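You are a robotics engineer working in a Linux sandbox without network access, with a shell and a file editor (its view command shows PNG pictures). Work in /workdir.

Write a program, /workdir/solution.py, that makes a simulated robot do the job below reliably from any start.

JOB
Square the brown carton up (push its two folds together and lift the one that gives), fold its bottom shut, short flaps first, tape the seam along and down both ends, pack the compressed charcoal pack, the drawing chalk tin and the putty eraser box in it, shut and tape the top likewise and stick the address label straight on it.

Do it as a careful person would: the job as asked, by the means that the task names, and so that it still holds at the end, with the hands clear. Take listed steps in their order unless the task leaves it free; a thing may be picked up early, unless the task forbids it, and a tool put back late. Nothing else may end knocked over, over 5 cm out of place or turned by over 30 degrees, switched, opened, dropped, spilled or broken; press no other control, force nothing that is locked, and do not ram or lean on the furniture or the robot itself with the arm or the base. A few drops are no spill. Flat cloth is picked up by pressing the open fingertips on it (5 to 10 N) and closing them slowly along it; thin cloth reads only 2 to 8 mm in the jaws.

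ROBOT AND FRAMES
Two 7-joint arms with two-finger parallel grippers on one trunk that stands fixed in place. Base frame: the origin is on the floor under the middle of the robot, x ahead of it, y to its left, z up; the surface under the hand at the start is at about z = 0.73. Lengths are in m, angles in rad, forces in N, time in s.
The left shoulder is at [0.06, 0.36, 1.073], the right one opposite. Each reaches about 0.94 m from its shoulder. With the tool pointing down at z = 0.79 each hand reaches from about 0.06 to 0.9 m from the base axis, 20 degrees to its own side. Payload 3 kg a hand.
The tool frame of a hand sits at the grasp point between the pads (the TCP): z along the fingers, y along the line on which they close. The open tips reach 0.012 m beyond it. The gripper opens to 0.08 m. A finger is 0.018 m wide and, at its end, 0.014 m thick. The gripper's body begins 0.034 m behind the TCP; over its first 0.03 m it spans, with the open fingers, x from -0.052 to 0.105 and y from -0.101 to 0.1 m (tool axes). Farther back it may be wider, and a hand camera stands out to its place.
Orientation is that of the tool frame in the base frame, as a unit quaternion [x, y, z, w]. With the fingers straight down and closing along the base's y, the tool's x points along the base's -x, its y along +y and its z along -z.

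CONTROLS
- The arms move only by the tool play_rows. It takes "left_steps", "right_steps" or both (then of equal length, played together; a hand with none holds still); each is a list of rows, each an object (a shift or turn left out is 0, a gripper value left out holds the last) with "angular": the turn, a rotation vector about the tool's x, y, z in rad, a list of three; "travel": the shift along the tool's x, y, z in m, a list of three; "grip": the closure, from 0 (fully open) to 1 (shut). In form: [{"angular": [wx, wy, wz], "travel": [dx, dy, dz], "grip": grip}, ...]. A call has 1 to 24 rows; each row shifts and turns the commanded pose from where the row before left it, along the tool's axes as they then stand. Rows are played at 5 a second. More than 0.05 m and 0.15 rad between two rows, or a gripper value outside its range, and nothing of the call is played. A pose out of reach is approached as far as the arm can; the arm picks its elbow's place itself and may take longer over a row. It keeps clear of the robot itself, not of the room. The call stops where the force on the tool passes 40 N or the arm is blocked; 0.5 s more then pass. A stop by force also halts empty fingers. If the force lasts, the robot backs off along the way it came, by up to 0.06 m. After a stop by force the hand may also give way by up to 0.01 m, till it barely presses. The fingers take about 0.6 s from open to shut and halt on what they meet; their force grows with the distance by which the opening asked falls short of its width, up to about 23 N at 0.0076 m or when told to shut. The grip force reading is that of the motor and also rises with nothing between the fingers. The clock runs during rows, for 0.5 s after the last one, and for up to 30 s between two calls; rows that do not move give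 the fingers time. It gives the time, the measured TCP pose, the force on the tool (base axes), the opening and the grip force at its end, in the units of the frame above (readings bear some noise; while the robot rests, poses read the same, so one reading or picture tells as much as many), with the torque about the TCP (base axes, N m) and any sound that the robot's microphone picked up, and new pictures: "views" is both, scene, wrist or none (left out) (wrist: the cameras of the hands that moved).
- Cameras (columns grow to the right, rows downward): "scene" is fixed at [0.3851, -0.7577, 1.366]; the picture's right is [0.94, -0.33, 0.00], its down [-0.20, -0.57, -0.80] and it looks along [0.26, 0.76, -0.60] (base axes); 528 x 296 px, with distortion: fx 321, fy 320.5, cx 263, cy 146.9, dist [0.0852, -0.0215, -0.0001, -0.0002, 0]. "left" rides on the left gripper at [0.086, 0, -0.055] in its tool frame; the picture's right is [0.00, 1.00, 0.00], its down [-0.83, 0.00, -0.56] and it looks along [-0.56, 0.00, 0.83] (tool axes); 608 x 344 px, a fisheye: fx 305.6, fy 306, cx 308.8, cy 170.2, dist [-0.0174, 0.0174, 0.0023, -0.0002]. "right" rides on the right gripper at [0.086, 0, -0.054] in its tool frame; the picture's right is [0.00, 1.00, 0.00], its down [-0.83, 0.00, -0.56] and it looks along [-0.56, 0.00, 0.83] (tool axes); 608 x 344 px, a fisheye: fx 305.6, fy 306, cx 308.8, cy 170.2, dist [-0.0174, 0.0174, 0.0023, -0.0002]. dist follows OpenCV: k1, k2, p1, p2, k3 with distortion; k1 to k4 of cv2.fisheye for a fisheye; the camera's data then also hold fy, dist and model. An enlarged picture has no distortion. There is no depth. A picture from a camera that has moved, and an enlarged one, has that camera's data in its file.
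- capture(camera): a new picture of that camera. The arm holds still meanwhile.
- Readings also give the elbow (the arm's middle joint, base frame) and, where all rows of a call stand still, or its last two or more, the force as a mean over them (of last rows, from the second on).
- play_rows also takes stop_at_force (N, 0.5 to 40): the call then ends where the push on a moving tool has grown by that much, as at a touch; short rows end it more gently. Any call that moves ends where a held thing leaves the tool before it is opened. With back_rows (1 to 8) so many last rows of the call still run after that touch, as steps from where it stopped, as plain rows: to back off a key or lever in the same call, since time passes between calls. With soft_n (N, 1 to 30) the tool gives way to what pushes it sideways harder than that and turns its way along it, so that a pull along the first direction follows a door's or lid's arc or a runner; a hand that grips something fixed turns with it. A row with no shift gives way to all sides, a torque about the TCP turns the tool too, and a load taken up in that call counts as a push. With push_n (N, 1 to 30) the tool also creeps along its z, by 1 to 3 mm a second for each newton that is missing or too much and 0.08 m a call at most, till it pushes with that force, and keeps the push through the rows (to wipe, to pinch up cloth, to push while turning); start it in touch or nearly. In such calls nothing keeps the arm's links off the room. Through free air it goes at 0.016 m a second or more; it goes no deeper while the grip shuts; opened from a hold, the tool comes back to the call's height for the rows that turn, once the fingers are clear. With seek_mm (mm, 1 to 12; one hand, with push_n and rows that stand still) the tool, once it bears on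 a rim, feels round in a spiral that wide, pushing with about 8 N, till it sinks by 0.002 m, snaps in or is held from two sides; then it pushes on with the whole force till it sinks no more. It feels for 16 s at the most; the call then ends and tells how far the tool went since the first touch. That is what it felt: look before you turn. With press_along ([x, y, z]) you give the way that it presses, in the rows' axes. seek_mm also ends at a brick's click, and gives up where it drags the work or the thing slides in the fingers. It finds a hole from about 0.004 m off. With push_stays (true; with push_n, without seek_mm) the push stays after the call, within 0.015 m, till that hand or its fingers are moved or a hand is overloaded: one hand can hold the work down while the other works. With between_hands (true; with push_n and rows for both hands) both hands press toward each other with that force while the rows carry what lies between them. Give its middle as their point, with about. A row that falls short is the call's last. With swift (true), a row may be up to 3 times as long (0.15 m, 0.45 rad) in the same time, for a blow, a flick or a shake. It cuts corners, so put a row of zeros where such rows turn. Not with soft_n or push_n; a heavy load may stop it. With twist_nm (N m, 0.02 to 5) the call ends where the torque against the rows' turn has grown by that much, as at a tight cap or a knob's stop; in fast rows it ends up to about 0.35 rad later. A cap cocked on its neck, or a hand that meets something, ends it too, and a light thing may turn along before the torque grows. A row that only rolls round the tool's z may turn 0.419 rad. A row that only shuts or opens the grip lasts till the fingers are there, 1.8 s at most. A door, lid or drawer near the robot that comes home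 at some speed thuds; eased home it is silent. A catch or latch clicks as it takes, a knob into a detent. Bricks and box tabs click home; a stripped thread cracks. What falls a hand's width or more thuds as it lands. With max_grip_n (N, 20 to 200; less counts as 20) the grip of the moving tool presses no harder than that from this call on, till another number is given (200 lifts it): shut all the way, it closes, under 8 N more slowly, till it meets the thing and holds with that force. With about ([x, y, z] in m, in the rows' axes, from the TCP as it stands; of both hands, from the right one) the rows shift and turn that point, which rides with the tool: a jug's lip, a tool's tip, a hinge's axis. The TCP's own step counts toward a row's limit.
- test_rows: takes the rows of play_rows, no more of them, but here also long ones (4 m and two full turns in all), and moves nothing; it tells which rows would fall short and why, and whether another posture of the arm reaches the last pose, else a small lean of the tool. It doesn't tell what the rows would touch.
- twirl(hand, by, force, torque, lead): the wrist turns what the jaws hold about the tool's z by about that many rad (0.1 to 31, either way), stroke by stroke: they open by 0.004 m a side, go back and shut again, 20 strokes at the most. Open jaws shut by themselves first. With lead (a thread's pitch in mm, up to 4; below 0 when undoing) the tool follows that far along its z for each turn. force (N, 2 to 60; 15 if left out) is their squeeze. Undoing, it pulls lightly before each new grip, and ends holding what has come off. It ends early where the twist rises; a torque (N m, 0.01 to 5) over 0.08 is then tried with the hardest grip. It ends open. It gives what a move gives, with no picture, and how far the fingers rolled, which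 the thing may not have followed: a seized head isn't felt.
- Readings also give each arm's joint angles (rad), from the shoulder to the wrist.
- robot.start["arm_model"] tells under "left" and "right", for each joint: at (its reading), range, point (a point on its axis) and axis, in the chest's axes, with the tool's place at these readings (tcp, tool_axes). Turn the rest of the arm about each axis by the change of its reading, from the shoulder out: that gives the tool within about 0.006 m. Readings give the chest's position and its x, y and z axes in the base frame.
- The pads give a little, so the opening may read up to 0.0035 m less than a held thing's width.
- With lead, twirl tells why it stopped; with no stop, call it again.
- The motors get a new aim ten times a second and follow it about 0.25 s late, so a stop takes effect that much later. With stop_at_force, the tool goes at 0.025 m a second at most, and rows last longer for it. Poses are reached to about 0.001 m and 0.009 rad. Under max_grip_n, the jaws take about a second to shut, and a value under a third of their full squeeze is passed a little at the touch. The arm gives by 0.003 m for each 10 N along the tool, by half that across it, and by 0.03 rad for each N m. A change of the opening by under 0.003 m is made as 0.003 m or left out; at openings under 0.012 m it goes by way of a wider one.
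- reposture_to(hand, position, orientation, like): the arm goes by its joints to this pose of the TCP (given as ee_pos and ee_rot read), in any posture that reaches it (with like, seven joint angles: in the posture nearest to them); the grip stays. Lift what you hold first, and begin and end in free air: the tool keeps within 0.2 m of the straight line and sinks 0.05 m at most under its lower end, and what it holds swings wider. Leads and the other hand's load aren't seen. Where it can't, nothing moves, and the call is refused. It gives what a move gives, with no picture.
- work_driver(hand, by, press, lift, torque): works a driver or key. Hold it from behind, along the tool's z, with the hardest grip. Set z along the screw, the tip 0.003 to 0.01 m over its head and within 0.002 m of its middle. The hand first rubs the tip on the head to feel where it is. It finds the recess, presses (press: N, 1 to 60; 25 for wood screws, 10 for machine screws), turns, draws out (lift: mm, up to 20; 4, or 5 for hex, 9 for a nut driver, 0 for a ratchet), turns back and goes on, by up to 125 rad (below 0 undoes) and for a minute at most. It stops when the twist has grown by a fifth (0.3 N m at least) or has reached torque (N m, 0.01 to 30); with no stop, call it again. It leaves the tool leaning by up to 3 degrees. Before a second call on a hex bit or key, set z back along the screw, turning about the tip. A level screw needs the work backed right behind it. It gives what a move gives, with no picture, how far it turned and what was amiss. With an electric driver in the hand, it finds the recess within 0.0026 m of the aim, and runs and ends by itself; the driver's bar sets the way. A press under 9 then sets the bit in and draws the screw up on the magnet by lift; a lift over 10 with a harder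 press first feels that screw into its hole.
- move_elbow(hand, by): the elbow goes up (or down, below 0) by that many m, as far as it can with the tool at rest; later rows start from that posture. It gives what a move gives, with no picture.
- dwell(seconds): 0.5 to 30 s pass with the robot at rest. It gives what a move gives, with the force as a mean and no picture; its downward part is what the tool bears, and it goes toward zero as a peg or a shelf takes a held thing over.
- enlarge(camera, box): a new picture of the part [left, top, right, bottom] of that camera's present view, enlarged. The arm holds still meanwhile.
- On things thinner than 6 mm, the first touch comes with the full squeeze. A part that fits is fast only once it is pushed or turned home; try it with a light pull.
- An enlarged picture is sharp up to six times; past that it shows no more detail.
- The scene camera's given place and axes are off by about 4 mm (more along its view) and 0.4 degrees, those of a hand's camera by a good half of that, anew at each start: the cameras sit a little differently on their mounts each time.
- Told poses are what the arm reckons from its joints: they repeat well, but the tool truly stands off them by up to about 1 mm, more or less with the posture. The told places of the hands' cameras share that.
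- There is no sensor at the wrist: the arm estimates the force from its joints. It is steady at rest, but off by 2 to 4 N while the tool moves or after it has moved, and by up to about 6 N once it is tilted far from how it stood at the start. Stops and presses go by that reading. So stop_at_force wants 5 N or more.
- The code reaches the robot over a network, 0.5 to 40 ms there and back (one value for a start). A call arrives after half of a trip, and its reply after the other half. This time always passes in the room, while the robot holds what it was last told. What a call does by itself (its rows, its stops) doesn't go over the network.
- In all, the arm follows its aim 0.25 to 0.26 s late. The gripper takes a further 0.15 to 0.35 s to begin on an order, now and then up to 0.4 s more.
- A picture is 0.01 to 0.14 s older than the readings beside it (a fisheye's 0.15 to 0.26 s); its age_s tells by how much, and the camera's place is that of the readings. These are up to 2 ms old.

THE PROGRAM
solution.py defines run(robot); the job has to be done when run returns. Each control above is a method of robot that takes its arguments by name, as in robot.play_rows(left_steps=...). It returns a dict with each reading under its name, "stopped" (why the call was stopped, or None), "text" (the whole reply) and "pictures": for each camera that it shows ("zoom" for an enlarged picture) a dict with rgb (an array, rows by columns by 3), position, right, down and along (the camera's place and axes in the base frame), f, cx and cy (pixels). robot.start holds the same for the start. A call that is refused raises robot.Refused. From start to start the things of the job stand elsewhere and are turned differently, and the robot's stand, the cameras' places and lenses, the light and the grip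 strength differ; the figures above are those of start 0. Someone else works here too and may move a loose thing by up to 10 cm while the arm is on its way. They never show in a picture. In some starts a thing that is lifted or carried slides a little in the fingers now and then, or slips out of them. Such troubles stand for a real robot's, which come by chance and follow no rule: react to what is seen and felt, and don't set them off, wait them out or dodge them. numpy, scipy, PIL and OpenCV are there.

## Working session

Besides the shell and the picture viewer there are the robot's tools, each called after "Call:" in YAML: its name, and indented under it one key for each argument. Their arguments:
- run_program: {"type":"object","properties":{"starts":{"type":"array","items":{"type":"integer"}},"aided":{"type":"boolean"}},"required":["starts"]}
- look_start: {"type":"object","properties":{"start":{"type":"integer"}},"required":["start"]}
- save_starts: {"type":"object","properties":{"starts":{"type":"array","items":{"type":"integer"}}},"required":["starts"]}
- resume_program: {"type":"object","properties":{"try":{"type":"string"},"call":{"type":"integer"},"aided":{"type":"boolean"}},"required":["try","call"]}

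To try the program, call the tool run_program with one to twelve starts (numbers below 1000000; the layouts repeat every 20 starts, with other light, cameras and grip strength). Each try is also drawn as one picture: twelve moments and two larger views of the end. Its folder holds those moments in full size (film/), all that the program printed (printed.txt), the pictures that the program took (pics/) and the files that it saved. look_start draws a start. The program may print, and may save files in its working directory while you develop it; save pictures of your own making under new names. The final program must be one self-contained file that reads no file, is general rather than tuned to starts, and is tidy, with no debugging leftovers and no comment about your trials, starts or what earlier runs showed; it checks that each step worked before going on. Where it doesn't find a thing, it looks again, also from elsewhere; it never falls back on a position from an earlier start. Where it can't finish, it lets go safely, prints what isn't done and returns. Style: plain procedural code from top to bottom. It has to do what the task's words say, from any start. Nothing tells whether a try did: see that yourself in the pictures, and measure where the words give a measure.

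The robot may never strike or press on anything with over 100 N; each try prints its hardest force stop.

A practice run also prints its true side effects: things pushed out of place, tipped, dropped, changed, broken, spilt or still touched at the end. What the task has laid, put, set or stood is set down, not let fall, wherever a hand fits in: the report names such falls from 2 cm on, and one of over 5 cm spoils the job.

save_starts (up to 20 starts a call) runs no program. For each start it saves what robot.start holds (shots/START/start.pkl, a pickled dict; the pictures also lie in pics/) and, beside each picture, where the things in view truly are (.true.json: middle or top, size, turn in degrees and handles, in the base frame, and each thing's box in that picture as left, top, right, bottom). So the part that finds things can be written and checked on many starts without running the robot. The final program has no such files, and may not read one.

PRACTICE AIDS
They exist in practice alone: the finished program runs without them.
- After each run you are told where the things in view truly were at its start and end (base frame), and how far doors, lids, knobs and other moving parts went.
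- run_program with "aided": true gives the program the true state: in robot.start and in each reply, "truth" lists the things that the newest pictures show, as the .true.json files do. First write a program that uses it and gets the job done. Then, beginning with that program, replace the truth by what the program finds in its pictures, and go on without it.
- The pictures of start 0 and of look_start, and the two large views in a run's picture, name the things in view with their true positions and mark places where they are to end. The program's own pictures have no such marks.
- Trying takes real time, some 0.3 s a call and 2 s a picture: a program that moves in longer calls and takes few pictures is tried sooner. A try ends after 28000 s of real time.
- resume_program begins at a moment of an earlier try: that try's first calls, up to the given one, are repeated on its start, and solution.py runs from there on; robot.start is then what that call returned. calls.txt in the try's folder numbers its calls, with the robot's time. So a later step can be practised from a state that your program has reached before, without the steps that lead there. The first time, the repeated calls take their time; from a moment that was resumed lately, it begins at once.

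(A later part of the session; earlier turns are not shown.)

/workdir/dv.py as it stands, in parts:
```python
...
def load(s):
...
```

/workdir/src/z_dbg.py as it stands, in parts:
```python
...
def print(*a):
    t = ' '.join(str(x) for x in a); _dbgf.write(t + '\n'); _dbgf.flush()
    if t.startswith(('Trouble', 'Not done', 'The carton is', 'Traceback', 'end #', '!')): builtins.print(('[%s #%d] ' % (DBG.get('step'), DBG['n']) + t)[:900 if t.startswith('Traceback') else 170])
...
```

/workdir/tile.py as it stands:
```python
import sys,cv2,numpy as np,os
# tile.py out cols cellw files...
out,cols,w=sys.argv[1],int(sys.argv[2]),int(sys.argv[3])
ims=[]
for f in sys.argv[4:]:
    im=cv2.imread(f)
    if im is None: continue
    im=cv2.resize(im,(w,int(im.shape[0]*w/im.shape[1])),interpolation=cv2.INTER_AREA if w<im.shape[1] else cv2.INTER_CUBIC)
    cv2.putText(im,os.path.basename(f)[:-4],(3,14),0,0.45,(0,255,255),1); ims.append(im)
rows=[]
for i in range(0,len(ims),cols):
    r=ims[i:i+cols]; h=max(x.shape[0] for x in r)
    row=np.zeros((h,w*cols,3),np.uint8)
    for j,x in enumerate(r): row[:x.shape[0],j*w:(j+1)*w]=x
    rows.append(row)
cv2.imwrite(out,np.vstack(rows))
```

Call:
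run_program:
  starts: [124,125,126,127,128,129,130,131,132,133]

```text
start 124: the program ran to its end; ended at 853 s after 491 calls; force stops 0; side effects: none; picture: runs/112_start124/film.png
truly, at the start (base frame, m): brown carton middle [0.543, -0.07, 0.732], turned -95.0 degrees; compressed charcoal pack middle [0.57, 0.223, 0.76], turned -84.0 degrees; brown carton inside top [0.503, -0.066, 0.813], turned -95.0 degrees; drawing chalk tin middle [0.479, 0.229, 0.759], turned -84.0 degrees; putty eraser box middle [0.5, 0.116, 0.765], turned 6.0 degrees; address label middle [0.685, 0.222, 0.805], turned -95.0 degrees; brown carton back top flap middle [0.614, -0.237, 0.741], turned to 0.0 degrees (shut 90.0, open 0.0); brown carton right top flap middle [0.608, -0.266, 0.735], turned to -0.0 degrees (shut 90.0, open 0.0); brown carton back wall middle [0.528, -0.229, 0.741], turned to 178.0 degrees (shut 90.0, open 0.0); order board middle [0.528, 0.189, 0.746], turned -84.0 degrees; brown carton right wall middle [0.526, -0.259, 0.735], turned to 2.0 degrees (shut 90.0, open 0.0); brown carton front top flap middle [0.629, -0.078, 0.732], turned to 0.0 degrees (shut 90.0, open 0.0); brown carton left top flap middle [0.627, -0.047, 0.738], turned to 0.0 degrees (shut 90.0, open 0.0); brown carton left wall middle [0.545, -0.04, 0.738], turned to 2.0 degrees (shut 90.0, open 0.0); red tape gun middle [0.587, -0.446, 0.759], turned 31.0 degrees; brown carton back bottom flap middle [0.442, -0.222, 0.741], turned to 0.0 degrees (shut 90.0, open 0.0)
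truly, at the end (base frame, m): brown carton middle [0.628, -0.253, 0.777], turned -179.0 degrees; address label middle [0.617, -0.131, 0.825], turned -89.0 degrees; order board middle [0.528, 0.189, 0.746], turned -84.0 degrees; red tape gun middle [0.587, -0.444, 0.759], turned 31.0 degrees; label feeder middle [0.711, 0.22, 0.767], turned -95.0 degrees; brown carton back top flap middle [0.621, -0.13, 0.823], turned to 90.3 degrees (shut 90.0, open 0.0); brown carton back wall middle [0.62, -0.089, 0.777], turned to 92.3 degrees (shut 90.0, open 0.0); brown carton right top flap middle [0.553, -0.17, 0.819], turned to 90.3 degrees (shut 90.0, open 0.0)
truly, parts that move: brown carton back top flap turns from 90 (shut) to 0 (open) degrees: 0 at the start, -85.5 to 90.3 on the way, 90.3 at the end; brown carton right top flap turns from 90 (shut) to 0 (open) degrees: -0 at the start, -0 to 149.7 on the way, 90.3 at the end; brown carton back wall turns from 90 (shut) to 0 (open) degrees: 178 at the start, 45 to 178 on the way, 92.3 at the end; brown carton right wall turns from 90 (shut) to 0 (open) degrees: 2 at the start, 2 to 135 on the way, 87.7 at the end; brown carton front top flap turns from 90 (shut) to 0 (open) degrees: 0 at the start, -85 to 90.3 on the way, 90.2 at the end; brown carton left top flap turns from 90 (shut) to 0 (open) degrees: 0 at the start, 0 to 150.6 on the way, 90.9 at the end; brown carton left wall turns from 90 (shut) to 0 (open) degrees: 2 at the start, 2 to 135 on the way, 87.7 at the end; brown carton back bottom flap turns from 90 (shut) to 0 (open) degrees: 0 at the start, -2.3 to 90.3 on the way, 90 at the end
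The carton is packed, taped and labelled.

start 125: the program ran to its end; ended at 884 s after 497 calls; force stops 0; side effects: none; picture: runs/112_start125/film.png
truly, at the start (base frame, m): brown carton middle [0.684, -0.128, 0.732], turned -107.0 degrees; compressed charcoal pack middle [0.567, 0.132, 0.76], turned 92.0 degrees; brown carton inside top [0.646, -0.116, 0.813], turned -107.0 degrees; drawing chalk tin middle [0.658, 0.12, 0.759], turned 92.0 degrees; putty eraser box middle [0.644, 0.235, 0.765], turned -178.0 degrees; address label middle [0.784, 0.107, 0.805], turned -120.0 degrees; brown carton back bottom flap middle [0.554, -0.255, 0.741], turned to 0.0 degrees (shut 90.0, open 0.0); brown carton right bottom flap middle [0.549, -0.285, 0.735], turned to -0.0 degrees (shut 90.0, open 0.0); brown carton front bottom flap middle [0.602, -0.102, 0.732], turned to 0.0 degrees (shut 90.0, open 0.0); brown carton left bottom flap middle [0.614, -0.074, 0.738], turned to 0.0 degrees (shut 90.0, open 0.0); brown carton back wall middle [0.636, -0.28, 0.741], turned to 178.0 degrees (shut 90.0, open 0.0); brown carton left wall middle [0.693, -0.099, 0.738], turned to 2.0 degrees (shut 90.0, open 0.0); order board middle [0.611, 0.164, 0.746], turned 92.0 degrees; brown carton back top flap middle [0.719, -0.306, 0.741], turned to 0.0 degrees (shut 90.0, open 0.0); brown carton front top flap middle [0.767, -0.154, 0.732], turned to 0.0 degrees (shut 90.0, open 0.0); brown carton left top flap middle [0.772, -0.124, 0.738], turned to 0.0 degrees (shut 90.0, open 0.0)
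truly, at the end (base frame, m): brown carton middle [0.627, -0.253, 0.777], turned 180.0 degrees; address label middle [0.62, -0.134, 0.825], turned -90.0 degrees; order board middle [0.615, 0.164, 0.746], turned 92.0 degrees; red tape gun middle [0.698, -0.548, 0.759], turned -7.0 degrees; brown carton back top flap middle [0.621, -0.13, 0.823], turned to 90.3 degrees (shut 90.0, open 0.0); brown carton back wall middle [0.621, -0.089, 0.777], turned to 92.2 degrees (shut 90.0, open 0.0); brown carton right top flap middle [0.553, -0.169, 0.819], turned to 90.0 degrees (shut 90.0, open 0.0)
truly, parts that move: brown carton back bottom flap turns from 90 (shut) to 0 (open) degrees: 0 at the start, -2.4 to 90.3 on the way, 90 at the end; brown carton right bottom flap turns from 90 (shut) to 0 (open) degrees: -0 at the start, -0 to 148.9 on the way, 89.7 at the end; brown carton front bottom flap turns from 90 (shut) to 0 (open) degrees: 0 at the start, 0 to 90.3 on the way, 90 at the end; brown carton left bottom flap turns from 90 (shut) to 0 (open) degrees: 0 at the start, 0 to 146.9 on the way, 89.7 at the end; brown carton back wall turns from 90 (shut) to 0 (open) degrees: 178 at the start, 45 to 178 on the way, 92.2 at the end; brown carton left wall turns from 90 (shut) to 0 (open) degrees: 2 at the start, 2 to 135 on the way, 87.8 at the end; brown carton back top flap turns from 90 (shut) to 0 (open) degrees: 0 at the start, -84.6 to 90.3 on the way, 90.3 at the end; brown carton front top flap turns from 90 (shut) to 0 (open) degrees: 0 at the start, -85.2 to 90.3 on the way, 90.2 at the end
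Trouble: the tape gun slipped out of the jaws
The carton is packed, taped and labelled.

start 126: the program ran to its end; ended at 816 s after 454 calls; force stops 0; side effects: none; picture: runs/112_start126/film.png
truly, at the start (base frame, m): brown carton middle [0.562, -0.218, 0.732], turned -10.0 degrees; compressed charcoal pack middle [0.501, 0.088, 0.76], turned 84.0 degrees; brown carton inside top [0.555, -0.257, 0.813], turned -10.0 degrees; drawing chalk tin middle [0.589, 0.064, 0.759], turned 84.0 degrees; putty eraser box middle [0.59, 0.179, 0.765], turned 174.0 degrees; address label middle [0.724, 0.109, 0.805], turned -96.0 degrees; order board middle [0.548, 0.113, 0.746], turned 84.0 degrees; label feeder middle [0.75, 0.106, 0.767], turned -96.0 degrees; brown carton left bottom flap middle [0.518, -0.294, 0.738], turned to 0.0 degrees (shut 90.0, open 0.0); brown carton front bottom flap middle [0.547, -0.303, 0.732], turned to 0.0 degrees (shut 90.0, open 0.0); brown carton back bottom flap middle [0.705, -0.33, 0.741], turned to 0.0 degrees (shut 90.0, open 0.0); brown carton left top flap middle [0.546, -0.132, 0.738], turned to 0.0 degrees (shut 90.0, open 0.0); brown carton left wall middle [0.532, -0.213, 0.738], turned to 2.0 degrees (shut 90.0, open 0.0); brown carton front top flap middle [0.576, -0.133, 0.732], turned to 0.0 degrees (shut 90.0, open 0.0); brown carton right bottom flap middle [0.735, -0.331, 0.735], turned to -0.0 degrees (shut 90.0, open 0.0); brown carton back wall middle [0.719, -0.245, 0.741], turned to 178.0 degrees (shut 90.0, open 0.0)
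truly, at the end (base frame, m): brown carton middle [0.623, -0.303, 0.777], turned -179.0 degrees; address label middle [0.613, -0.181, 0.825], turned -89.0 degrees; order board middle [0.55, 0.113, 0.746], turned 84.0 degrees; red tape gun middle [0.645, -0.546, 0.759], turned -8.0 degrees; label feeder middle [0.75, 0.106, 0.767], turned -96.0 degrees; brown carton front top flap middle [0.623, -0.262, 0.823], turned to 90.3 degrees (shut 90.0, open 0.0)
truly, parts that move: brown carton left bottom flap turns from 90 (shut) to 0 (open) degrees: 0 at the start, 0 to 150.2 on the way, 89.7 at the end; brown carton front bottom flap turns from 90 (shut) to 0 (open) degrees: 0 at the start, 0 to 90.3 on the way, 90 at the end; brown carton back bottom flap turns from 90 (shut) to 0 (open) degrees: 0 at the start, -2.5 to 90.3 on the way, 90 at the end; brown carton left top flap turns from 90 (shut) to 0 (open) degrees: 0 at the start, 0 to 151.8 on the way, 91.6 at the end; brown carton left wall turns from 90 (shut) to 0 (open) degrees: 2 at the start, 2 to 135 on the way, 88.4 at the end; brown carton front top flap turns from 90 (shut) to 0 (open) degrees: 0 at the start, -85.1 to 90.4 on the way, 90.3 at the end; brown carton right bottom flap turns from 90 (shut) to 0 (open) degrees: -0 at the start, -0 to 153.8 on the way, 89.7 at the end; brown carton back wall turns from 90 (shut) to 0 (open) degrees: 178 at the start, 45 to 178 on the way, 91.6 at the end
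The carton is packed, taped and labelled.

start 127: the program ran to its end; ended at 829 s after 464 calls; force stops 0; side effects: none; picture: runs/112_start127/film.png
truly, at the start (base frame, m): brown carton middle [0.543, -0.155, 0.732], turned -90.0 degrees; compressed charcoal pack middle [0.552, 0.13, 0.76], turned -90.0 degrees; brown carton inside top [0.503, -0.155, 0.813], turned -90.0 degrees; drawing chalk tin middle [0.462, 0.145, 0.759], turned -90.0 degrees; putty eraser box middle [0.472, 0.03, 0.765], turned 0.0 degrees; address label middle [0.66, 0.09, 0.805], turned -90.0 degrees; label feeder middle [0.686, 0.09, 0.767], turned -90.0 degrees; order board middle [0.507, 0.1, 0.746], turned -90.0 degrees; brown carton back wall middle [0.543, -0.315, 0.741], turned to 178.0 degrees (shut 90.0, open 0.0); brown carton back top flap middle [0.629, -0.315, 0.741], turned to 0.0 degrees (shut 90.0, open 0.0); brown carton back bottom flap middle [0.457, -0.315, 0.741], turned to 0.0 degrees (shut 90.0, open 0.0); brown carton left wall middle [0.543, -0.125, 0.738], turned to 2.0 degrees (shut 90.0, open 0.0); brown carton front top flap middle [0.629, -0.155, 0.732], turned to 0.0 degrees (shut 90.0, open 0.0); brown carton left top flap middle [0.625, -0.125, 0.738], turned to 0.0 degrees (shut 90.0, open 0.0); brown carton front bottom flap middle [0.457, -0.155, 0.732], turned to 0.0 degrees (shut 90.0, open 0.0); brown carton left bottom flap middle [0.461, -0.125, 0.738], turned to 0.0 degrees (shut 90.0, open 0.0)
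truly, at the end (base frame, m): brown carton middle [0.625, -0.304, 0.777], turned -180.0 degrees; address label middle [0.612, -0.182, 0.825], turned -89.0 degrees; red tape gun middle [0.574, -0.544, 0.759], turned 11.0 degrees; order board middle [0.507, 0.1, 0.746], turned -90.0 degrees; label feeder middle [0.686, 0.09, 0.767], turned -90.0 degrees; brown carton front top flap middle [0.625, -0.263, 0.823], turned to 90.2 degrees (shut 90.0, open 0.0)
truly, parts that move: brown carton back wall turns from 90 (shut) to 0 (open) degrees: 178 at the start, 45 to 178 on the way, 92.4 at the end; brown carton back top flap turns from 90 (shut) to 0 (open) degrees: 0 at the start, -84.8 to 90.3 on the way, 90.3 at the end; brown carton back bottom flap turns from 90 (shut) to 0 (open) degrees: 0 at the start, -2.4 to 90.3 on the way, 90 at the end; brown carton left wall turns from 90 (shut) to 0 (open) degrees: 2 at the start, 2 to 135 on the way, 87.6 at the end; brown carton front top flap turns from 90 (shut) to 0 (open) degrees: 0 at the start, -86 to 90.3 on the way, 90.2 at the end; brown carton left top flap turns from 90 (shut) to 0 (open) degrees: 0 at the start, 0 to 149.1 on the way, 90 at the end; brown carton front bottom flap turns from 90 (shut) to 0 (open) degrees: 0 at the start, 0 to 90.3 on the way, 90 at the end; brown carton left bottom flap turns from 90 (shut) to 0 (open) degrees: 0 at the start, 0 to 149.7 on the way, 89.7 at the end
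The carton is packed, taped and labelled.

start 128: the program ran to its end; ended at 819 s after 461 calls; force stops 0; side effects: none; picture: runs/112_start128/film.png
truly, at the start (base frame, m): brown carton middle [0.643, -0.155, 0.732], turned -90.0 degrees; compressed charcoal pack middle [0.654, 0.12, 0.76], turned -95.0 degrees; brown carton inside top [0.603, -0.155, 0.813], turned -90.0 degrees; drawing chalk tin middle [0.565, 0.142, 0.759], turned -95.0 degrees; putty eraser box middle [0.566, 0.027, 0.765], turned -5.0 degrees; address label middle [0.775, 0.032, 0.805], turned -104.0 degrees; brown carton back wall middle [0.643, -0.315, 0.741], turned to 178.0 degrees (shut 90.0, open 0.0); brown carton back bottom flap middle [0.557, -0.315, 0.741], turned to 0.0 degrees (shut 90.0, open 0.0); brown carton right wall middle [0.643, -0.345, 0.735], turned to 2.0 degrees (shut 90.0, open 0.0); brown carton right bottom flap middle [0.561, -0.345, 0.735], turned to -0.0 degrees (shut 90.0, open 0.0); brown carton back top flap middle [0.729, -0.315, 0.741], turned to 0.0 degrees (shut 90.0, open 0.0); brown carton right top flap middle [0.726, -0.345, 0.735], turned to -0.0 degrees (shut 90.0, open 0.0); brown carton front bottom flap middle [0.557, -0.155, 0.732], turned to 0.0 degrees (shut 90.0, open 0.0); brown carton left wall middle [0.643, -0.125, 0.738], turned to 2.0 degrees (shut 90.0, open 0.0); order board middle [0.606, 0.094, 0.746], turned -95.0 degrees; brown carton left bottom flap middle [0.561, -0.125, 0.738], turned to 0.0 degrees (shut 90.0, open 0.0)
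truly, at the end (base frame, m): brown carton middle [0.628, -0.311, 0.777], turned 180.0 degrees; address label middle [0.616, -0.189, 0.826], turned -90.0 degrees; order board middle [0.606, 0.094, 0.746], turned -95.0 degrees; red tape gun middle [0.679, -0.56, 0.759], turned 2.0 degrees; brown carton front top flap middle [0.628, -0.27, 0.823], turned to 90.2 degrees (shut 90.0, open 0.0)
truly, parts that move: brown carton back wall turns from 90 (shut) to 0 (open) degrees: 178 at the start, 45 to 178 on the way, 92.4 at the end; brown carton back bottom flap turns from 90 (shut) to 0 (open) degrees: 0 at the start, -2.3 to 90.3 on the way, 90 at the end; brown carton right wall turns from 90 (shut) to 0 (open) degrees: 2 at the start, 2 to 135 on the way, 87.6 at the end; brown carton right bottom flap turns from 90 (shut) to 0 (open) degrees: -0 at the start, -0 to 150 on the way, 89.7 at the end; brown carton back top flap turns from 90 (shut) to 0 (open) degrees: 0 at the start, -84.6 to 90.3 on the way, 90.3 at the end; brown carton right top flap turns from 90 (shut) to 0 (open) degrees: -0 at the start, -0 to 151.7 on the way, 90 at the end; brown carton front bottom flap turns from 90 (shut) to 0 (open) degrees: 0 at the start, -0.3 to 90.3 on the way, 90 at the end; brown carton left wall turns from 90 (shut) to 0 (open) degrees: 2 at the start, 2 to 135 on the way, 87.6 at the end
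The carton is packed, taped and labelled.

start 129: the program ran to its end; ended at 829 s after 465 calls; force stops 0; side effects: none; picture: runs/112_start129/film.png
truly, at the start (base frame, m): brown carton middle [0.593, -0.055, 0.732], turned -90.0 degrees; compressed charcoal pack middle [0.596, 0.223, 0.76], turned -84.0 degrees; brown carton inside top [0.553, -0.055, 0.813], turned -90.0 degrees; drawing chalk tin middle [0.505, 0.229, 0.759], turned -84.0 degrees; putty eraser box middle [0.527, 0.115, 0.765], turned 6.0 degrees; address label middle [0.729, 0.216, 0.805], turned -63.0 degrees; brown carton back bottom flap middle [0.507, -0.215, 0.741], turned to 0.0 degrees (shut 90.0, open 0.0); brown carton back wall middle [0.593, -0.215, 0.741], turned to 178.0 degrees (shut 90.0, open 0.0); order board middle [0.554, 0.188, 0.746], turned -84.0 degrees; brown carton front bottom flap middle [0.507, -0.055, 0.732], turned to 0.0 degrees (shut 90.0, open 0.0); brown carton back top flap middle [0.679, -0.215, 0.741], turned to 0.0 degrees (shut 90.0, open 0.0); brown carton left bottom flap middle [0.511, -0.025, 0.738], turned to 0.0 degrees (shut 90.0, open 0.0); brown carton left wall middle [0.593, -0.025, 0.738], turned to 2.0 degrees (shut 90.0, open 0.0); label feeder middle [0.752, 0.228, 0.767], turned -63.0 degrees; brown carton front top flap middle [0.679, -0.055, 0.732], turned to 0.0 degrees (shut 90.0, open 0.0); brown carton left top flap middle [0.675, -0.025, 0.738], turned to 0.0 degrees (shut 90.0, open 0.0)
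truly, at the end (base frame, m): brown carton middle [0.624, -0.252, 0.777], turned -180.0 degrees; address label middle [0.611, -0.129, 0.825], turned -89.0 degrees; order board middle [0.554, 0.188, 0.746], turned -84.0 degrees; red tape gun middle [0.662, -0.455, 0.759], turned 17.0 degrees; brown carton back top flap middle [0.621, -0.129, 0.823], turned to 90.3 degrees (shut 90.0, open 0.0); brown carton back wall middle [0.62, -0.088, 0.777], turned to 90.8 degrees (shut 90.0, open 0.0); label feeder middle [0.752, 0.228, 0.767], turned -63.0 degrees; brown carton right top flap middle [0.551, -0.17, 0.819], turned to 90.0 degrees (shut 90.0, open 0.0)
truly, parts that move: brown carton back bottom flap turns from 90 (shut) to 0 (open) degrees: 0 at the start, -2.3 to 90.3 on the way, 90 at the end; brown carton back wall turns from 90 (shut) to 0 (open) degrees: 178 at the start, 45 to 178 on the way, 90.8 at the end; brown carton front bottom flap turns from 90 (shut) to 0 (open) degrees: 0 at the start, 0 to 90.3 on the way, 90 at the end; brown carton back top flap turns from 90 (shut) to 0 (open) degrees: 0 at the start, -84.8 to 90.3 on the way, 90.3 at the end; brown carton left bottom flap turns from 90 (shut) to 0 (open) degrees: 0 at the start, 0 to 153.9 on the way, 89.7 at the end; brown carton left wall turns from 90 (shut) to 0 (open) degrees: 2 at the start, 2 to 135 on the way, 89.2 at the end; brown carton front top flap turns from 90 (shut) to 0 (open) degrees: 0 at the start, -85.4 to 90.2 on the way, 90.1 at the end; brown carton left top flap turns from 90 (shut) to 0 (open) degrees: 0 at the start, 0 to 151.4 on the way, 90 at the end
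The carton is packed, taped and labelled.

start 130: the program ran to its end; ended at 882 s after 491 calls; force stops 2, the hardest at 48 N; side effects: none; picture: runs/112_start130/film.png
truly, at the start (base frame, m): brown carton middle [0.593, -0.133, 0.732], turned -82.0 degrees; compressed charcoal pack middle [0.599, 0.142, 0.76], turned -89.0 degrees; brown carton inside top [0.554, -0.139, 0.813], turned -82.0 degrees; drawing chalk tin middle [0.509, 0.156, 0.759], turned -89.0 degrees; putty eraser box middle [0.52, 0.041, 0.765], turned 1.0 degrees; address label middle [0.727, 0.119, 0.805], turned -81.0 degrees; label feeder middle [0.753, 0.123, 0.767], turned -81.0 degrees; order board middle [0.555, 0.112, 0.746], turned -89.0 degrees; brown carton back bottom flap middle [0.529, -0.303, 0.741], turned to 0.0 degrees (shut 90.0, open 0.0); brown carton front bottom flap middle [0.507, -0.145, 0.732], turned to 0.0 degrees (shut 90.0, open 0.0); brown carton back wall middle [0.614, -0.292, 0.741], turned to 178.0 degrees (shut 90.0, open 0.0); brown carton left bottom flap middle [0.507, -0.114, 0.738], turned to 0.0 degrees (shut 90.0, open 0.0); brown carton left wall middle [0.589, -0.103, 0.738], turned to 2.0 degrees (shut 90.0, open 0.0); brown carton back top flap middle [0.7, -0.28, 0.741], turned to 0.0 degrees (shut 90.0, open 0.0); brown carton front top flap middle [0.679, -0.122, 0.732], turned to 0.0 degrees (shut 90.0, open 0.0); brown carton left top flap middle [0.671, -0.093, 0.738], turned to 0.0 degrees (shut 90.0, open 0.0)
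truly, at the end (base frame, m): brown carton middle [0.623, -0.305, 0.777], turned -179.0 degrees; address label middle [0.613, -0.183, 0.825], turned -89.0 degrees; order board middle [0.555, 0.112, 0.746], turned -89.0 degrees; red tape gun middle [0.628, -0.567, 0.759], turned 7.0 degrees; label feeder middle [0.753, 0.123, 0.767], turned -81.0 degrees; brown carton front top flap middle [0.622, -0.264, 0.823], turned to 90.2 degrees (shut 90.0, open 0.0)
truly, parts that move: brown carton back bottom flap turns from 90 (shut) to 0 (open) degrees: 0 at the start, -2.5 to 90.3 on the way, 90 at the end; brown carton front bottom flap turns from 90 (shut) to 0 (open) degrees: 0 at the start, 0 to 90.3 on the way, 90 at the end; brown carton back wall turns from 90 (shut) to 0 (open) degrees: 178 at the start, 45 to 178 on the way, 91 at the end; brown carton left bottom flap turns from 90 (shut) to 0 (open) degrees: 0 at the start, 0 to 148.3 on the way, 89.7 at the end; brown carton left wall turns from 90 (shut) to 0 (open) degrees: 2 at the start, 2 to 135 on the way, 89 at the end; brown carton back top flap turns from 90 (shut) to 0 (open) degrees: 0 at the start, -84.9 to 90.3 on the way, 90.3 at the end; brown carton front top flap turns from 90 (shut) to 0 (open) degrees: 0 at the start, -85.6 to 90.3 on the way, 90.2 at the end; brown carton left top flap turns from 90 (shut) to 0 (open) degrees: 0 at the start, 0 to 148.8 on the way, 90 at the end
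Trouble: stopped in row 22 (right hand): the force on the tool passed its limit at 48 N (the readings are from after the stop); the commanded pose is now the measured one
Trouble: stopped in row 20 (right hand): the force on the tool passed its limit at 40 N (the readings are from after the stop); the commanded pose is now the measured one
The carton is packed, taped and labelled.

start 131: the program ran to its end; ended at 823 s after 461 calls; force stops 0; side effects: none; picture: runs/112_start131/film.png
truly, at the start (base frame, m): brown carton middle [0.593, -0.155, 0.732], turned -90.0 degrees; compressed charcoal pack middle [0.589, 0.137, 0.76], turned -89.0 degrees; brown carton inside top [0.553, -0.155, 0.813], turned -90.0 degrees; drawing chalk tin middle [0.499, 0.151, 0.759], turned -89.0 degrees; putty eraser box middle [0.51, 0.036, 0.765], turned 1.0 degrees; address label middle [0.699, 0.034, 0.805], turned -86.0 degrees; brown carton back bottom flap middle [0.507, -0.315, 0.741], turned to 0.0 degrees (shut 90.0, open 0.0); brown carton right bottom flap middle [0.511, -0.345, 0.735], turned to -0.0 degrees (shut 90.0, open 0.0); order board middle [0.544, 0.106, 0.746], turned -89.0 degrees; brown carton front bottom flap middle [0.507, -0.155, 0.732], turned to 0.0 degrees (shut 90.0, open 0.0); brown carton back wall middle [0.593, -0.315, 0.741], turned to 178.0 degrees (shut 90.0, open 0.0); brown carton left bottom flap middle [0.511, -0.125, 0.738], turned to 0.0 degrees (shut 90.0, open 0.0); label feeder middle [0.725, 0.035, 0.767], turned -86.0 degrees; brown carton right wall middle [0.593, -0.345, 0.735], turned to 2.0 degrees (shut 90.0, open 0.0); brown carton left wall middle [0.593, -0.125, 0.738], turned to 2.0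 degrees (shut 90.0, open 0.0); brown carton back top flap middle [0.679, -0.315, 0.741], turned to 0.0 degrees (shut 90.0, open 0.0)
truly, at the end (base frame, m): brown carton middle [0.626, -0.323, 0.777], turned 180.0 degrees; address label middle [0.616, -0.2, 0.826], turned -90.0 degrees; order board middle [0.544, 0.106, 0.746], turned -89.0 degrees; red tape gun middle [0.663, -0.527, 0.759], turned 24.0 degrees; brown carton front top flap middle [0.626, -0.282, 0.823], turned to 90.2 degrees (shut 90.0, open 0.0); label feeder middle [0.725, 0.036, 0.767], turned -86.0 degrees; brown carton right top flap middle [0.552, -0.239, 0.819], turned to 90.0 degrees (shut 90.0, open 0.0)
truly, parts that move: brown carton back bottom flap turns from 90 (shut) to 0 (open) degrees: 0 at the start, -2.5 to 90.3 on the way, 90 at the end; brown carton right bottom flap turns from 90 (shut) to 0 (open) degrees: -0 at the start, -0 to 149.4 on the way, 89.7 at the end; brown carton front bottom flap turns from 90 (shut) to 0 (open) degrees: 0 at the start, -0.3 to 90.3 on the way, 90 at the end; brown carton back wall turns from 90 (shut) to 0 (open) degrees: 178 at the start, 45 to 178 on the way, 92.3 at the end; brown carton left bottom flap turns from 90 (shut) to 0 (open) degrees: 0 at the start, 0 to 147.9 on the way, 89.7 at the end; brown carton right wall turns from 90 (shut) to 0 (open) degrees: 2 at the start, 2 to 135 on the way, 87.7 at the end; brown carton left wall turns from 90 (shut) to 0 (open) degrees: 2 at the start, 2 to 135 on the way, 87.7 at the end; brown carton back top flap turns from 90 (shut) to 0 (open) degrees: 0 at the start, -84.8 to 90.3 on the way, 90.3 at the end
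The carton is packed, taped and labelled.

start 132: the program ran to its end; ended at 807 s after 453 calls; force stops 0; side effects: none; picture: runs/112_start132/film.png
truly, at the start (base frame, m): brown carton middle [0.537, -0.163, 0.732], turned -90.0 degrees; compressed charcoal pack middle [0.551, 0.132, 0.76], turned -88.0 degrees; brown carton inside top [0.498, -0.163, 0.813], turned -90.0 degrees; drawing chalk tin middle [0.461, 0.143, 0.759], turned -88.0 degrees; putty eraser box middle [0.475, 0.029, 0.765], turned 2.0 degrees; address label middle [0.655, 0.07, 0.805], turned -87.0 degrees; brown carton back bottom flap middle [0.451, -0.323, 0.741], turned to 0.0 degrees (shut 90.0, open 0.0); brown carton back wall middle [0.538, -0.323, 0.741], turned to 178.0 degrees (shut 90.0, open 0.0); brown carton right bottom flap middle [0.455, -0.353, 0.735], turned to -0.0 degrees (shut 90.0, open 0.0); brown carton front bottom flap middle [0.451, -0.163, 0.732], turned to 0.0 degrees (shut 90.0, open 0.0); brown carton right wall middle [0.538, -0.353, 0.735], turned to 2.0 degrees (shut 90.0, open 0.0); brown carton left bottom flap middle [0.455, -0.133, 0.738], turned to 0.0 degrees (shut 90.0, open 0.0); order board middle [0.508, 0.1, 0.746], turned -88.0 degrees; brown carton left wall middle [0.537, -0.133, 0.738], turned to 2.0 degrees (shut 90.0, open 0.0); brown carton back top flap middle [0.624, -0.323, 0.741], turned to 0.0 degrees (shut 90.0, open 0.0); brown carton right top flap middle [0.62, -0.353, 0.735], turned to -0.0 degrees (shut 90.0, open 0.0)
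truly, at the end (base frame, m): brown carton middle [0.627, -0.308, 0.777], turned -180.0 degrees; address label middle [0.618, -0.187, 0.825], turned -90.0 degrees; order board middle [0.508, 0.1, 0.746], turned -88.0 degrees; red tape gun middle [0.587, -0.536, 0.759], turned 2.0 degrees; label feeder middle [0.681, 0.071, 0.767], turned -87.0 degrees; brown carton front top flap middle [0.627, -0.267, 0.823], turned to 90.2 degrees (shut 90.0, open 0.0)
truly, parts that move: brown carton back bottom flap turns from 90 (shut) to 0 (open) degrees: 0 at the start, -2.5 to 90.3 on the way, 90 at the end; brown carton back wall turns from 90 (shut) to 0 (open) degrees: 178 at the start, 45 to 178 on the way, 92.3 at the end; brown carton right bottom flap turns from 90 (shut) to 0 (open) degrees: -0 at the start, -0 to 151.1 on the way, 89.7 at the end; brown carton front bottom flap turns from 90 (shut) to 0 (open) degrees: 0 at the start, -0.1 to 90.3 on the way, 90 at the end; brown carton right wall turns from 90 (shut) to 0 (open) degrees: 2 at the start, 2 to 135 on the way, 87.7 at the end; brown carton left bottom flap turns from 90 (shut) to 0 (open) degrees: 0 at the start, 0 to 149.5 on the way, 89.7 at the end; brown carton left wall turns from 90 (shut) to 0 (open) degrees: 2 at the start, 2 to 135 on the way, 87.7 at the end; brown carton back top flap turns from 90 (shut) to 0 (open) degrees: 0 at the start, -84.4 to 90.3 on the way, 90.3 at the end
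The carton is packed, taped and labelled.

start 133: the program ran to its end; ended at 536 s after 264 calls; force stops 0; side effects: none; picture: runs/112_start133/film.png
truly, at the start (base frame, m): brown carton middle [0.54, -0.111, 0.732], turned -78.0 degrees; compressed charcoal pack middle [0.543, 0.183, 0.76], turned -83.0 degrees; brown carton inside top [0.502, -0.12, 0.813], turned -78.0 degrees; drawing chalk tin middle [0.452, 0.187, 0.759], turned -83.0 degrees; putty eraser box middle [0.476, 0.074, 0.765], turned 7.0 degrees; address label middle [0.684, 0.141, 0.805], turned -97.0 degrees; order board middle [0.502, 0.148, 0.746], turned -83.0 degrees; brown carton back wall middle [0.575, -0.267, 0.741], turned to 178.0 degrees (shut 90.0, open 0.0); brown carton back top flap middle [0.659, -0.249, 0.741], turned to 0.0 degrees (shut 90.0, open 0.0); label feeder middle [0.709, 0.138, 0.767], turned -97.0 degrees; brown carton front top flap middle [0.625, -0.092, 0.732], turned to 0.0 degrees (shut 90.0, open 0.0); brown carton left wall middle [0.534, -0.082, 0.738], turned to 2.0 degrees (shut 90.0, open 0.0); brown carton left top flap middle [0.614, -0.064, 0.738], turned to 0.0 degrees (shut 90.0, open 0.0); brown carton back bottom flap middle [0.49, -0.286, 0.741], turned to 0.0 degrees (shut 90.0, open 0.0); brown carton front bottom flap middle [0.456, -0.13, 0.732], turned to 0.0 degrees (shut 90.0, open 0.0); brown carton right bottom flap middle [0.501, -0.314, 0.735], turned to -0.0 degrees (shut 90.0, open 0.0)
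truly, at the end (base frame, m): brown carton middle [0.552, -0.175, 0.856], turned -1.0 degrees; compressed charcoal pack middle [0.543, 0.183, 0.76], turned -83.0 degrees; brown carton inside top [0.553, -0.093, 0.896], turned -1.0 degrees; drawing chalk tin middle [0.452, 0.187, 0.759], turned -83.0 degrees; putty eraser box middle [0.476, 0.074, 0.765], turned 7.0 degrees; address label middle [0.684, 0.141, 0.805], turned -97.0 degrees; brown carton back bottom flap middle [0.56, -0.044, 0.927], turned to 53.1 degrees (shut 90.0, open 0.0); brown carton back wall middle [0.561, -0.011, 0.856], turned to 92.4 degrees (shut 90.0, open 0.0); brown carton left bottom flap middle [0.485, -0.093, 0.898], turned to 90.0 degrees (shut 90.0, open 0.0); brown carton left wall middle [0.444, -0.091, 0.856], turned to 87.6 degrees (shut 90.0, open 0.0); brown carton right bottom flap middle [0.628, -0.092, 0.897], turned to 91.2 degrees (shut 90.0, open 0.0); brown carton front bottom flap middle [0.552, -0.142, 0.927], turned to 53.1 degrees (shut 90.0, open 0.0); order board middle [0.502, 0.148, 0.746], turned -83.0 degrees; brown carton back top flap middle [0.561, -0.012, 0.77], turned to 1.0 degrees (shut 90.0, open 0.0); label feeder middle [0.709, 0.138, 0.767], turned -97.0 degrees; brown carton left top flap middle [0.444, -0.091, 0.774], turned to -0.0 degrees (shut 90.0, open 0.0)
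truly, parts that move: brown carton back wall turns from 90 (shut) to 0 (open) degrees: 178 at the start, 45 to 178 on the way, 92.4 at the end; brown carton back top flap turns from 90 (shut) to 0 (open) degrees: 0 at the start, 0 to 11.2 on the way, 1 at the end; brown carton front top flap turns from 90 (shut) to 0 (open) degrees: 0 at the start, -0.8 to 1.5 on the way, 0.5 at the end; brown carton left wall turns from 90 (shut) to 0 (open) degrees: 2 at the start, 2 to 135 on the way, 87.6 at the end; brown carton left top flap turns from 90 (shut) to 0 (open) degrees: 0 at the start, 0 to 0 on the way, -0 at the end; brown carton back bottom flap turns from 90 (shut) to 0 (open) degrees: 0 at the start, -2.4 to 90.1 on the way, 53.1 at the end; brown carton front bottom flap turns from 90 (shut) to 0 (open) degrees: 0 at the start, 0 to 90.1 on the way, 53.1 at the end; brown carton right bottom flap turns from 90 (shut) to 0 (open) degrees: -0 at the start, -0 to 152.4 on the way, 91.2 at the end
Trouble: the tape gun has slid in the jaws
Trouble: the tape gun slipped out of the jaws
Trouble: the hand met something over the fallen tape gun
Trouble: the hand met something over the fallen tape gun
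Trouble: the hand met something over the fallen tape gun
Trouble: the hand met something over the fallen tape gun
Not done: tape the bottom; turn the carton over; open the top; pack the charcoal pack; pack the chalk tin; pack the eraser box; fold the top's short flaps; fold the top's long flaps; tape the top; take the label; lay the label on the carton; press the label on; put the tape gun back; take the hands clear
```

```bash
cd /workdir && cp solution.py fallback_112.py && cp -r src src_112; sed -n 1,3p runs/112_start133/calls.txt | cut -c1-300; sed -n 135,215p runs/112_start133/calls.txt | cut -c1-100 | awk '{printf "%s; ", $0}' | cut -c1-3000; ls runs/112_start133/pics/*.png | sed 's/.*\///' | tr '\n' ' '
```

```text
1 3.7 s play_rows
2 3.7 s capture
3 3.8 s capture
135 244.2 s play_rows; 136 246.6 s play_rows; 137 246.6 s capture; 138 247.9 s play_rows; 139 250.6 s play_rows; 140 252.2 s play_rows; 141 252.2 s capture; 142 253.1 s play_rows; 143 255.0 s play_rows; 144 260.5 s play_rows; 145 263.6 s play_rows; 146 263.6 s capture; 147 267.9 s play_rows; 148 272.2 s play_rows; 149 273.3 s play_rows; 150 274.9 s play_rows; 151 276.2 s play_rows; 152 277.5 s play_rows; 153 278.7 s play_rows; 154 280.7 s reposture_to; 155 281.9 s play_rows; 156 283.6 s reposture_to; 157 286.1 s play_rows; 158 289.2 s play_rows; 159 289.2 s capture; 160 289.3 s capture; 161 291.2 s reposture_to; 162 293.1 s play_rows; 163 296.8 s play_rows; 164 296.8 s capture; 165 300.2 s play_rows; 166 302.1 s play_rows; 167 304.0 s play_rows; 168 304.0 s capture; 169 305.3 s play_rows; 170 308.0 s play_rows; 171 309.6 s play_rows; 172 309.6 s capture; 173 310.6 s play_rows; 174 312.2 s play_rows; 175 316.9 s play_rows; 176 319.5 s play_rows; 177 320.2 s play_rows; 178 321.7 s play_rows; 179 322.8 s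 play_rows; 180 324.9 s reposture_to; 181 329.1 s play_rows; 182 332.3 s play_rows; 183 332.3 s capture; 184 332.3 s capture; 185 334.7 s reposture_to; 186 337.4 s play_rows; 187 339.9 s play_rows; 188 339.9 s capture; 189 343.2 s play_rows; 190 343.2 s capture; 191 352.5 s play_rows; 192 352.5 s capture; 193 363.4 s play_rows; 194 368.8 s play_rows; 195 371.1 s play_rows; 196 371.9 s play_rows; 197 374.6 s reposture_to; 198 377.7 s play_rows; 199 377.7 s capture; 200 377.7 s capture; 201 388.2 s reposture_to; 202 390.1 s play_rows; 203 393.2 s play_rows; 204 393.2 s capture; 205 396.6 s play_rows; 206 396.6 s capture; 207 408.9 s play_rows; 208 410.2 s play_rows; 209 412.3 s play_rows; 210 413.4 s play_rows; 211 414.3 s reposture_to; 212 418.6 s play_rows; 213 420.3 s reposture_to; 214 423.4 s play_rows; 215 423.4 s capture; 
000_left.png 000_right.png 000_scene.png 002_left.png 003_right.png 007_left.png 008_right.png 011_left.png 012_right.png 019_right.png 024_right.png 037_left.png 038_right.png 049_left.png 050_right.png 075_left.png 076_right.png 080_left.png 081_right.png 097_left.png 098_right.png 101_left.png 102_right.png 124_left.png 125_right.png 128_left.png 129_right.png 142_left.png 143_right.png 154_left.png 155_right.png 157_left.png 158_right.png 163_right.png 167_right.png 172_right.png 178_right.png 192_left.png 193_right.png 198_right.png 202_right.png 207_right.png 219_left.png 220_right.png 224_right.png 226_right.png 229_right.png 237_left.png 238_right.png 243_right.png 245_right.png 255_left.png 256_right.png 260_right.png 262_right.png 273_left.png 274_right.png 279_right.png 281_right.png 293_left.png 294_right.png 298_right.png 300_right.png 
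```

View /workdir/runs/112_start133/film.png

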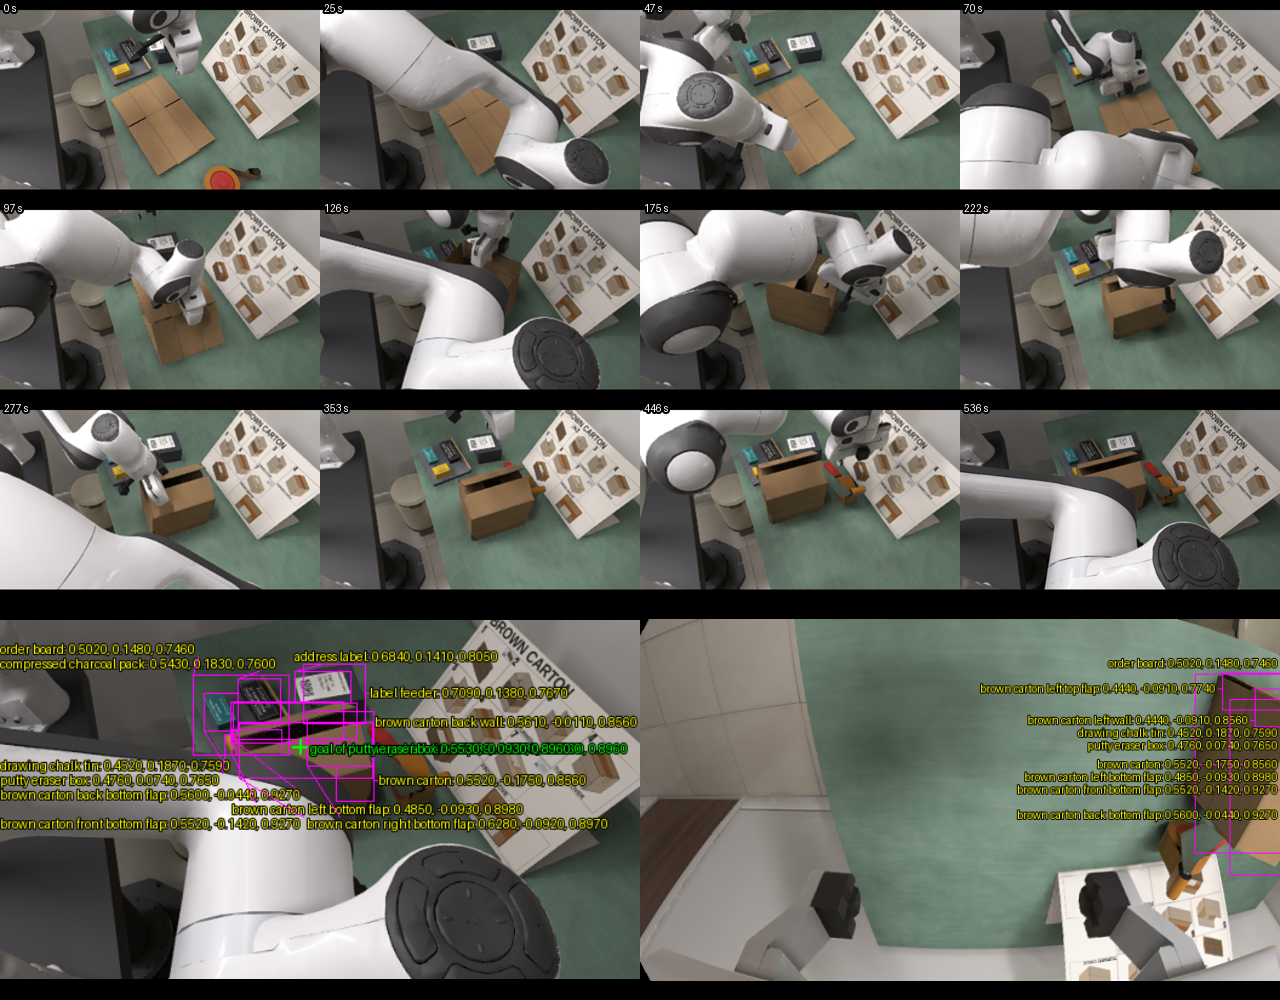

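```bash
cd /workdir && P=runs/112_start133/pics; python3 tile.py v/a.png 3 608 $P/207_right.png $P/224_right.png $P/226_right.png $P/229_right.png $P/243_right.png $P/245_right.png; ls runs/112_start133/film; python3 - <<'E'
import json
for n in (224,226,229,243,245): print(n, json.load(open(f'/workdir/runs/112_start133/pics/{n}_right.json'))['position'])
E
```

```text
00_0s.png
01_25s.png
02_47s.png
03_70s.png
04_97s.png
05_126s.png
06_175s.png
07_222s.png
08_277s.png
09_353s.png
10_446s.png
11_536s.png
224 [0.5705, -0.2552, 1.105]
226 [0.6862, -0.3831, 1.1228]
229 [0.5132, -0.148, 1.1904]
243 [0.5764, -0.2182, 1.1048]
245 [0.6919, -0.3472, 1.1234]
```

View /workdir/v/a.png

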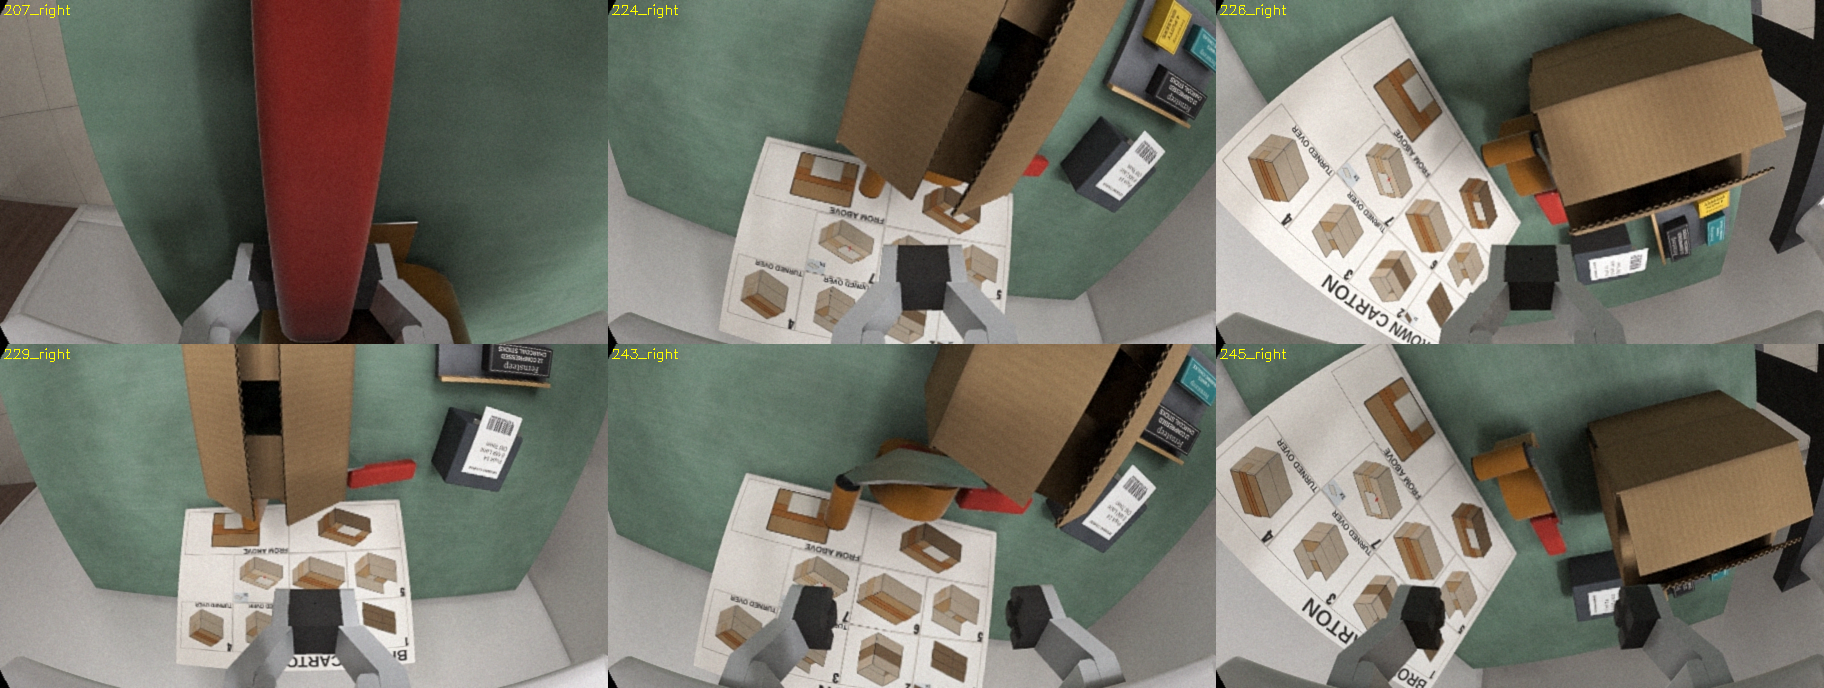

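```bash
cd /workdir && python3 - <<'E'
a=[l.split() for l in open('/workdir/runs/112_start130/calls.txt')]
b=[l.split() for l in open('/workdir/runs/112_start131/calls.txt')]
import difflib
A=[x[3] for x in a];B=[x[3] for x in b]
for t in difflib.SequenceMatcher(None,A,B,autojunk=False).get_opcodes():
    if t[0]!='equal' and abs((t[2]-t[1])-(t[4]-t[3]))>3: print(t,a[t[1]][1])
print([ (x[0],x[1]) for x in a if x[3]=='dwell'])
print([ (x[0],x[1]) for x in b if x[3]=='dwell'])
print(' '.join(x[0]+':'+x[1]+x[3][0] for x in a[108:160]))
E
cat runs/112_start130/printed.txt | head; ls runs/112_start130/film
```

```text
('insert', 147, 147, 149, 153) 268.8
('delete', 342, 348, 347, 347) 601.0
('delete', 349, 380, 348, 348) 620.6
[('56', '102.7'), ('92', '170.8'), ('121', '225.5'), ('212', '392.3'), ('321', '566.3'), ('387', '699.5'), ('474', '858.5'), ('478', '863.2'), ('482', '868.0')]
[('58', '103.2'), ('96', '175.1'), ('125', '231.3'), ('218', '403.3'), ('326', '577.0'), ('355', '635.9'), ('444', '798.6'), ('448', '804.1'), ('452', '809.6')]
109:195.3p 110:198.6p 111:199.9p 112:200.8p 113:201.5p 114:203.6r 115:206.7p 116:206.7c 117:206.7c 118:210.8p 119:216.1p 120:217.0p 121:225.5d 122:226.8p 123:227.9p 124:229.5r 125:232.8p 126:232.8c 127:232.8c 128:235.2p 129:235.2c 130:235.2c 131:237.7r 132:240.3p 133:244.0p 134:244.0c 135:247.6p 136:249.5p 137:252.4p 138:252.4c 139:253.6p 140:256.3p 141:257.9p 142:257.9c 143:258.8p 144:260.5p 145:265.2p 146:267.5p 147:267.5c 148:268.8p 149:269.7p 150:272.9p 151:273.8p 152:274.6p 153:275.6p 154:276.5p 155:277.4p 156:279.1p 157:280.4p 158:283.9p 159:285.4p 160:290.7p
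Trouble: stopped in row 22 (right hand): the force on the tool passed its limit at 48 N (the readings are from after the stop); the commanded pose is now the measured one
Trouble: stopped in row 20 (right hand): the force on the tool passed its limit at 40 N (the readings are from after the stop); the commanded pose is now the measured one
The carton is packed, taped and labelled.
00_0s.png
01_39s.png
02_75s.png
03_103s.png
04_149s.png
05_216s.png
06_301s.png
07_414s.png
08_571s.png
09_672s.png
10_786s.png
11_882s.png
```

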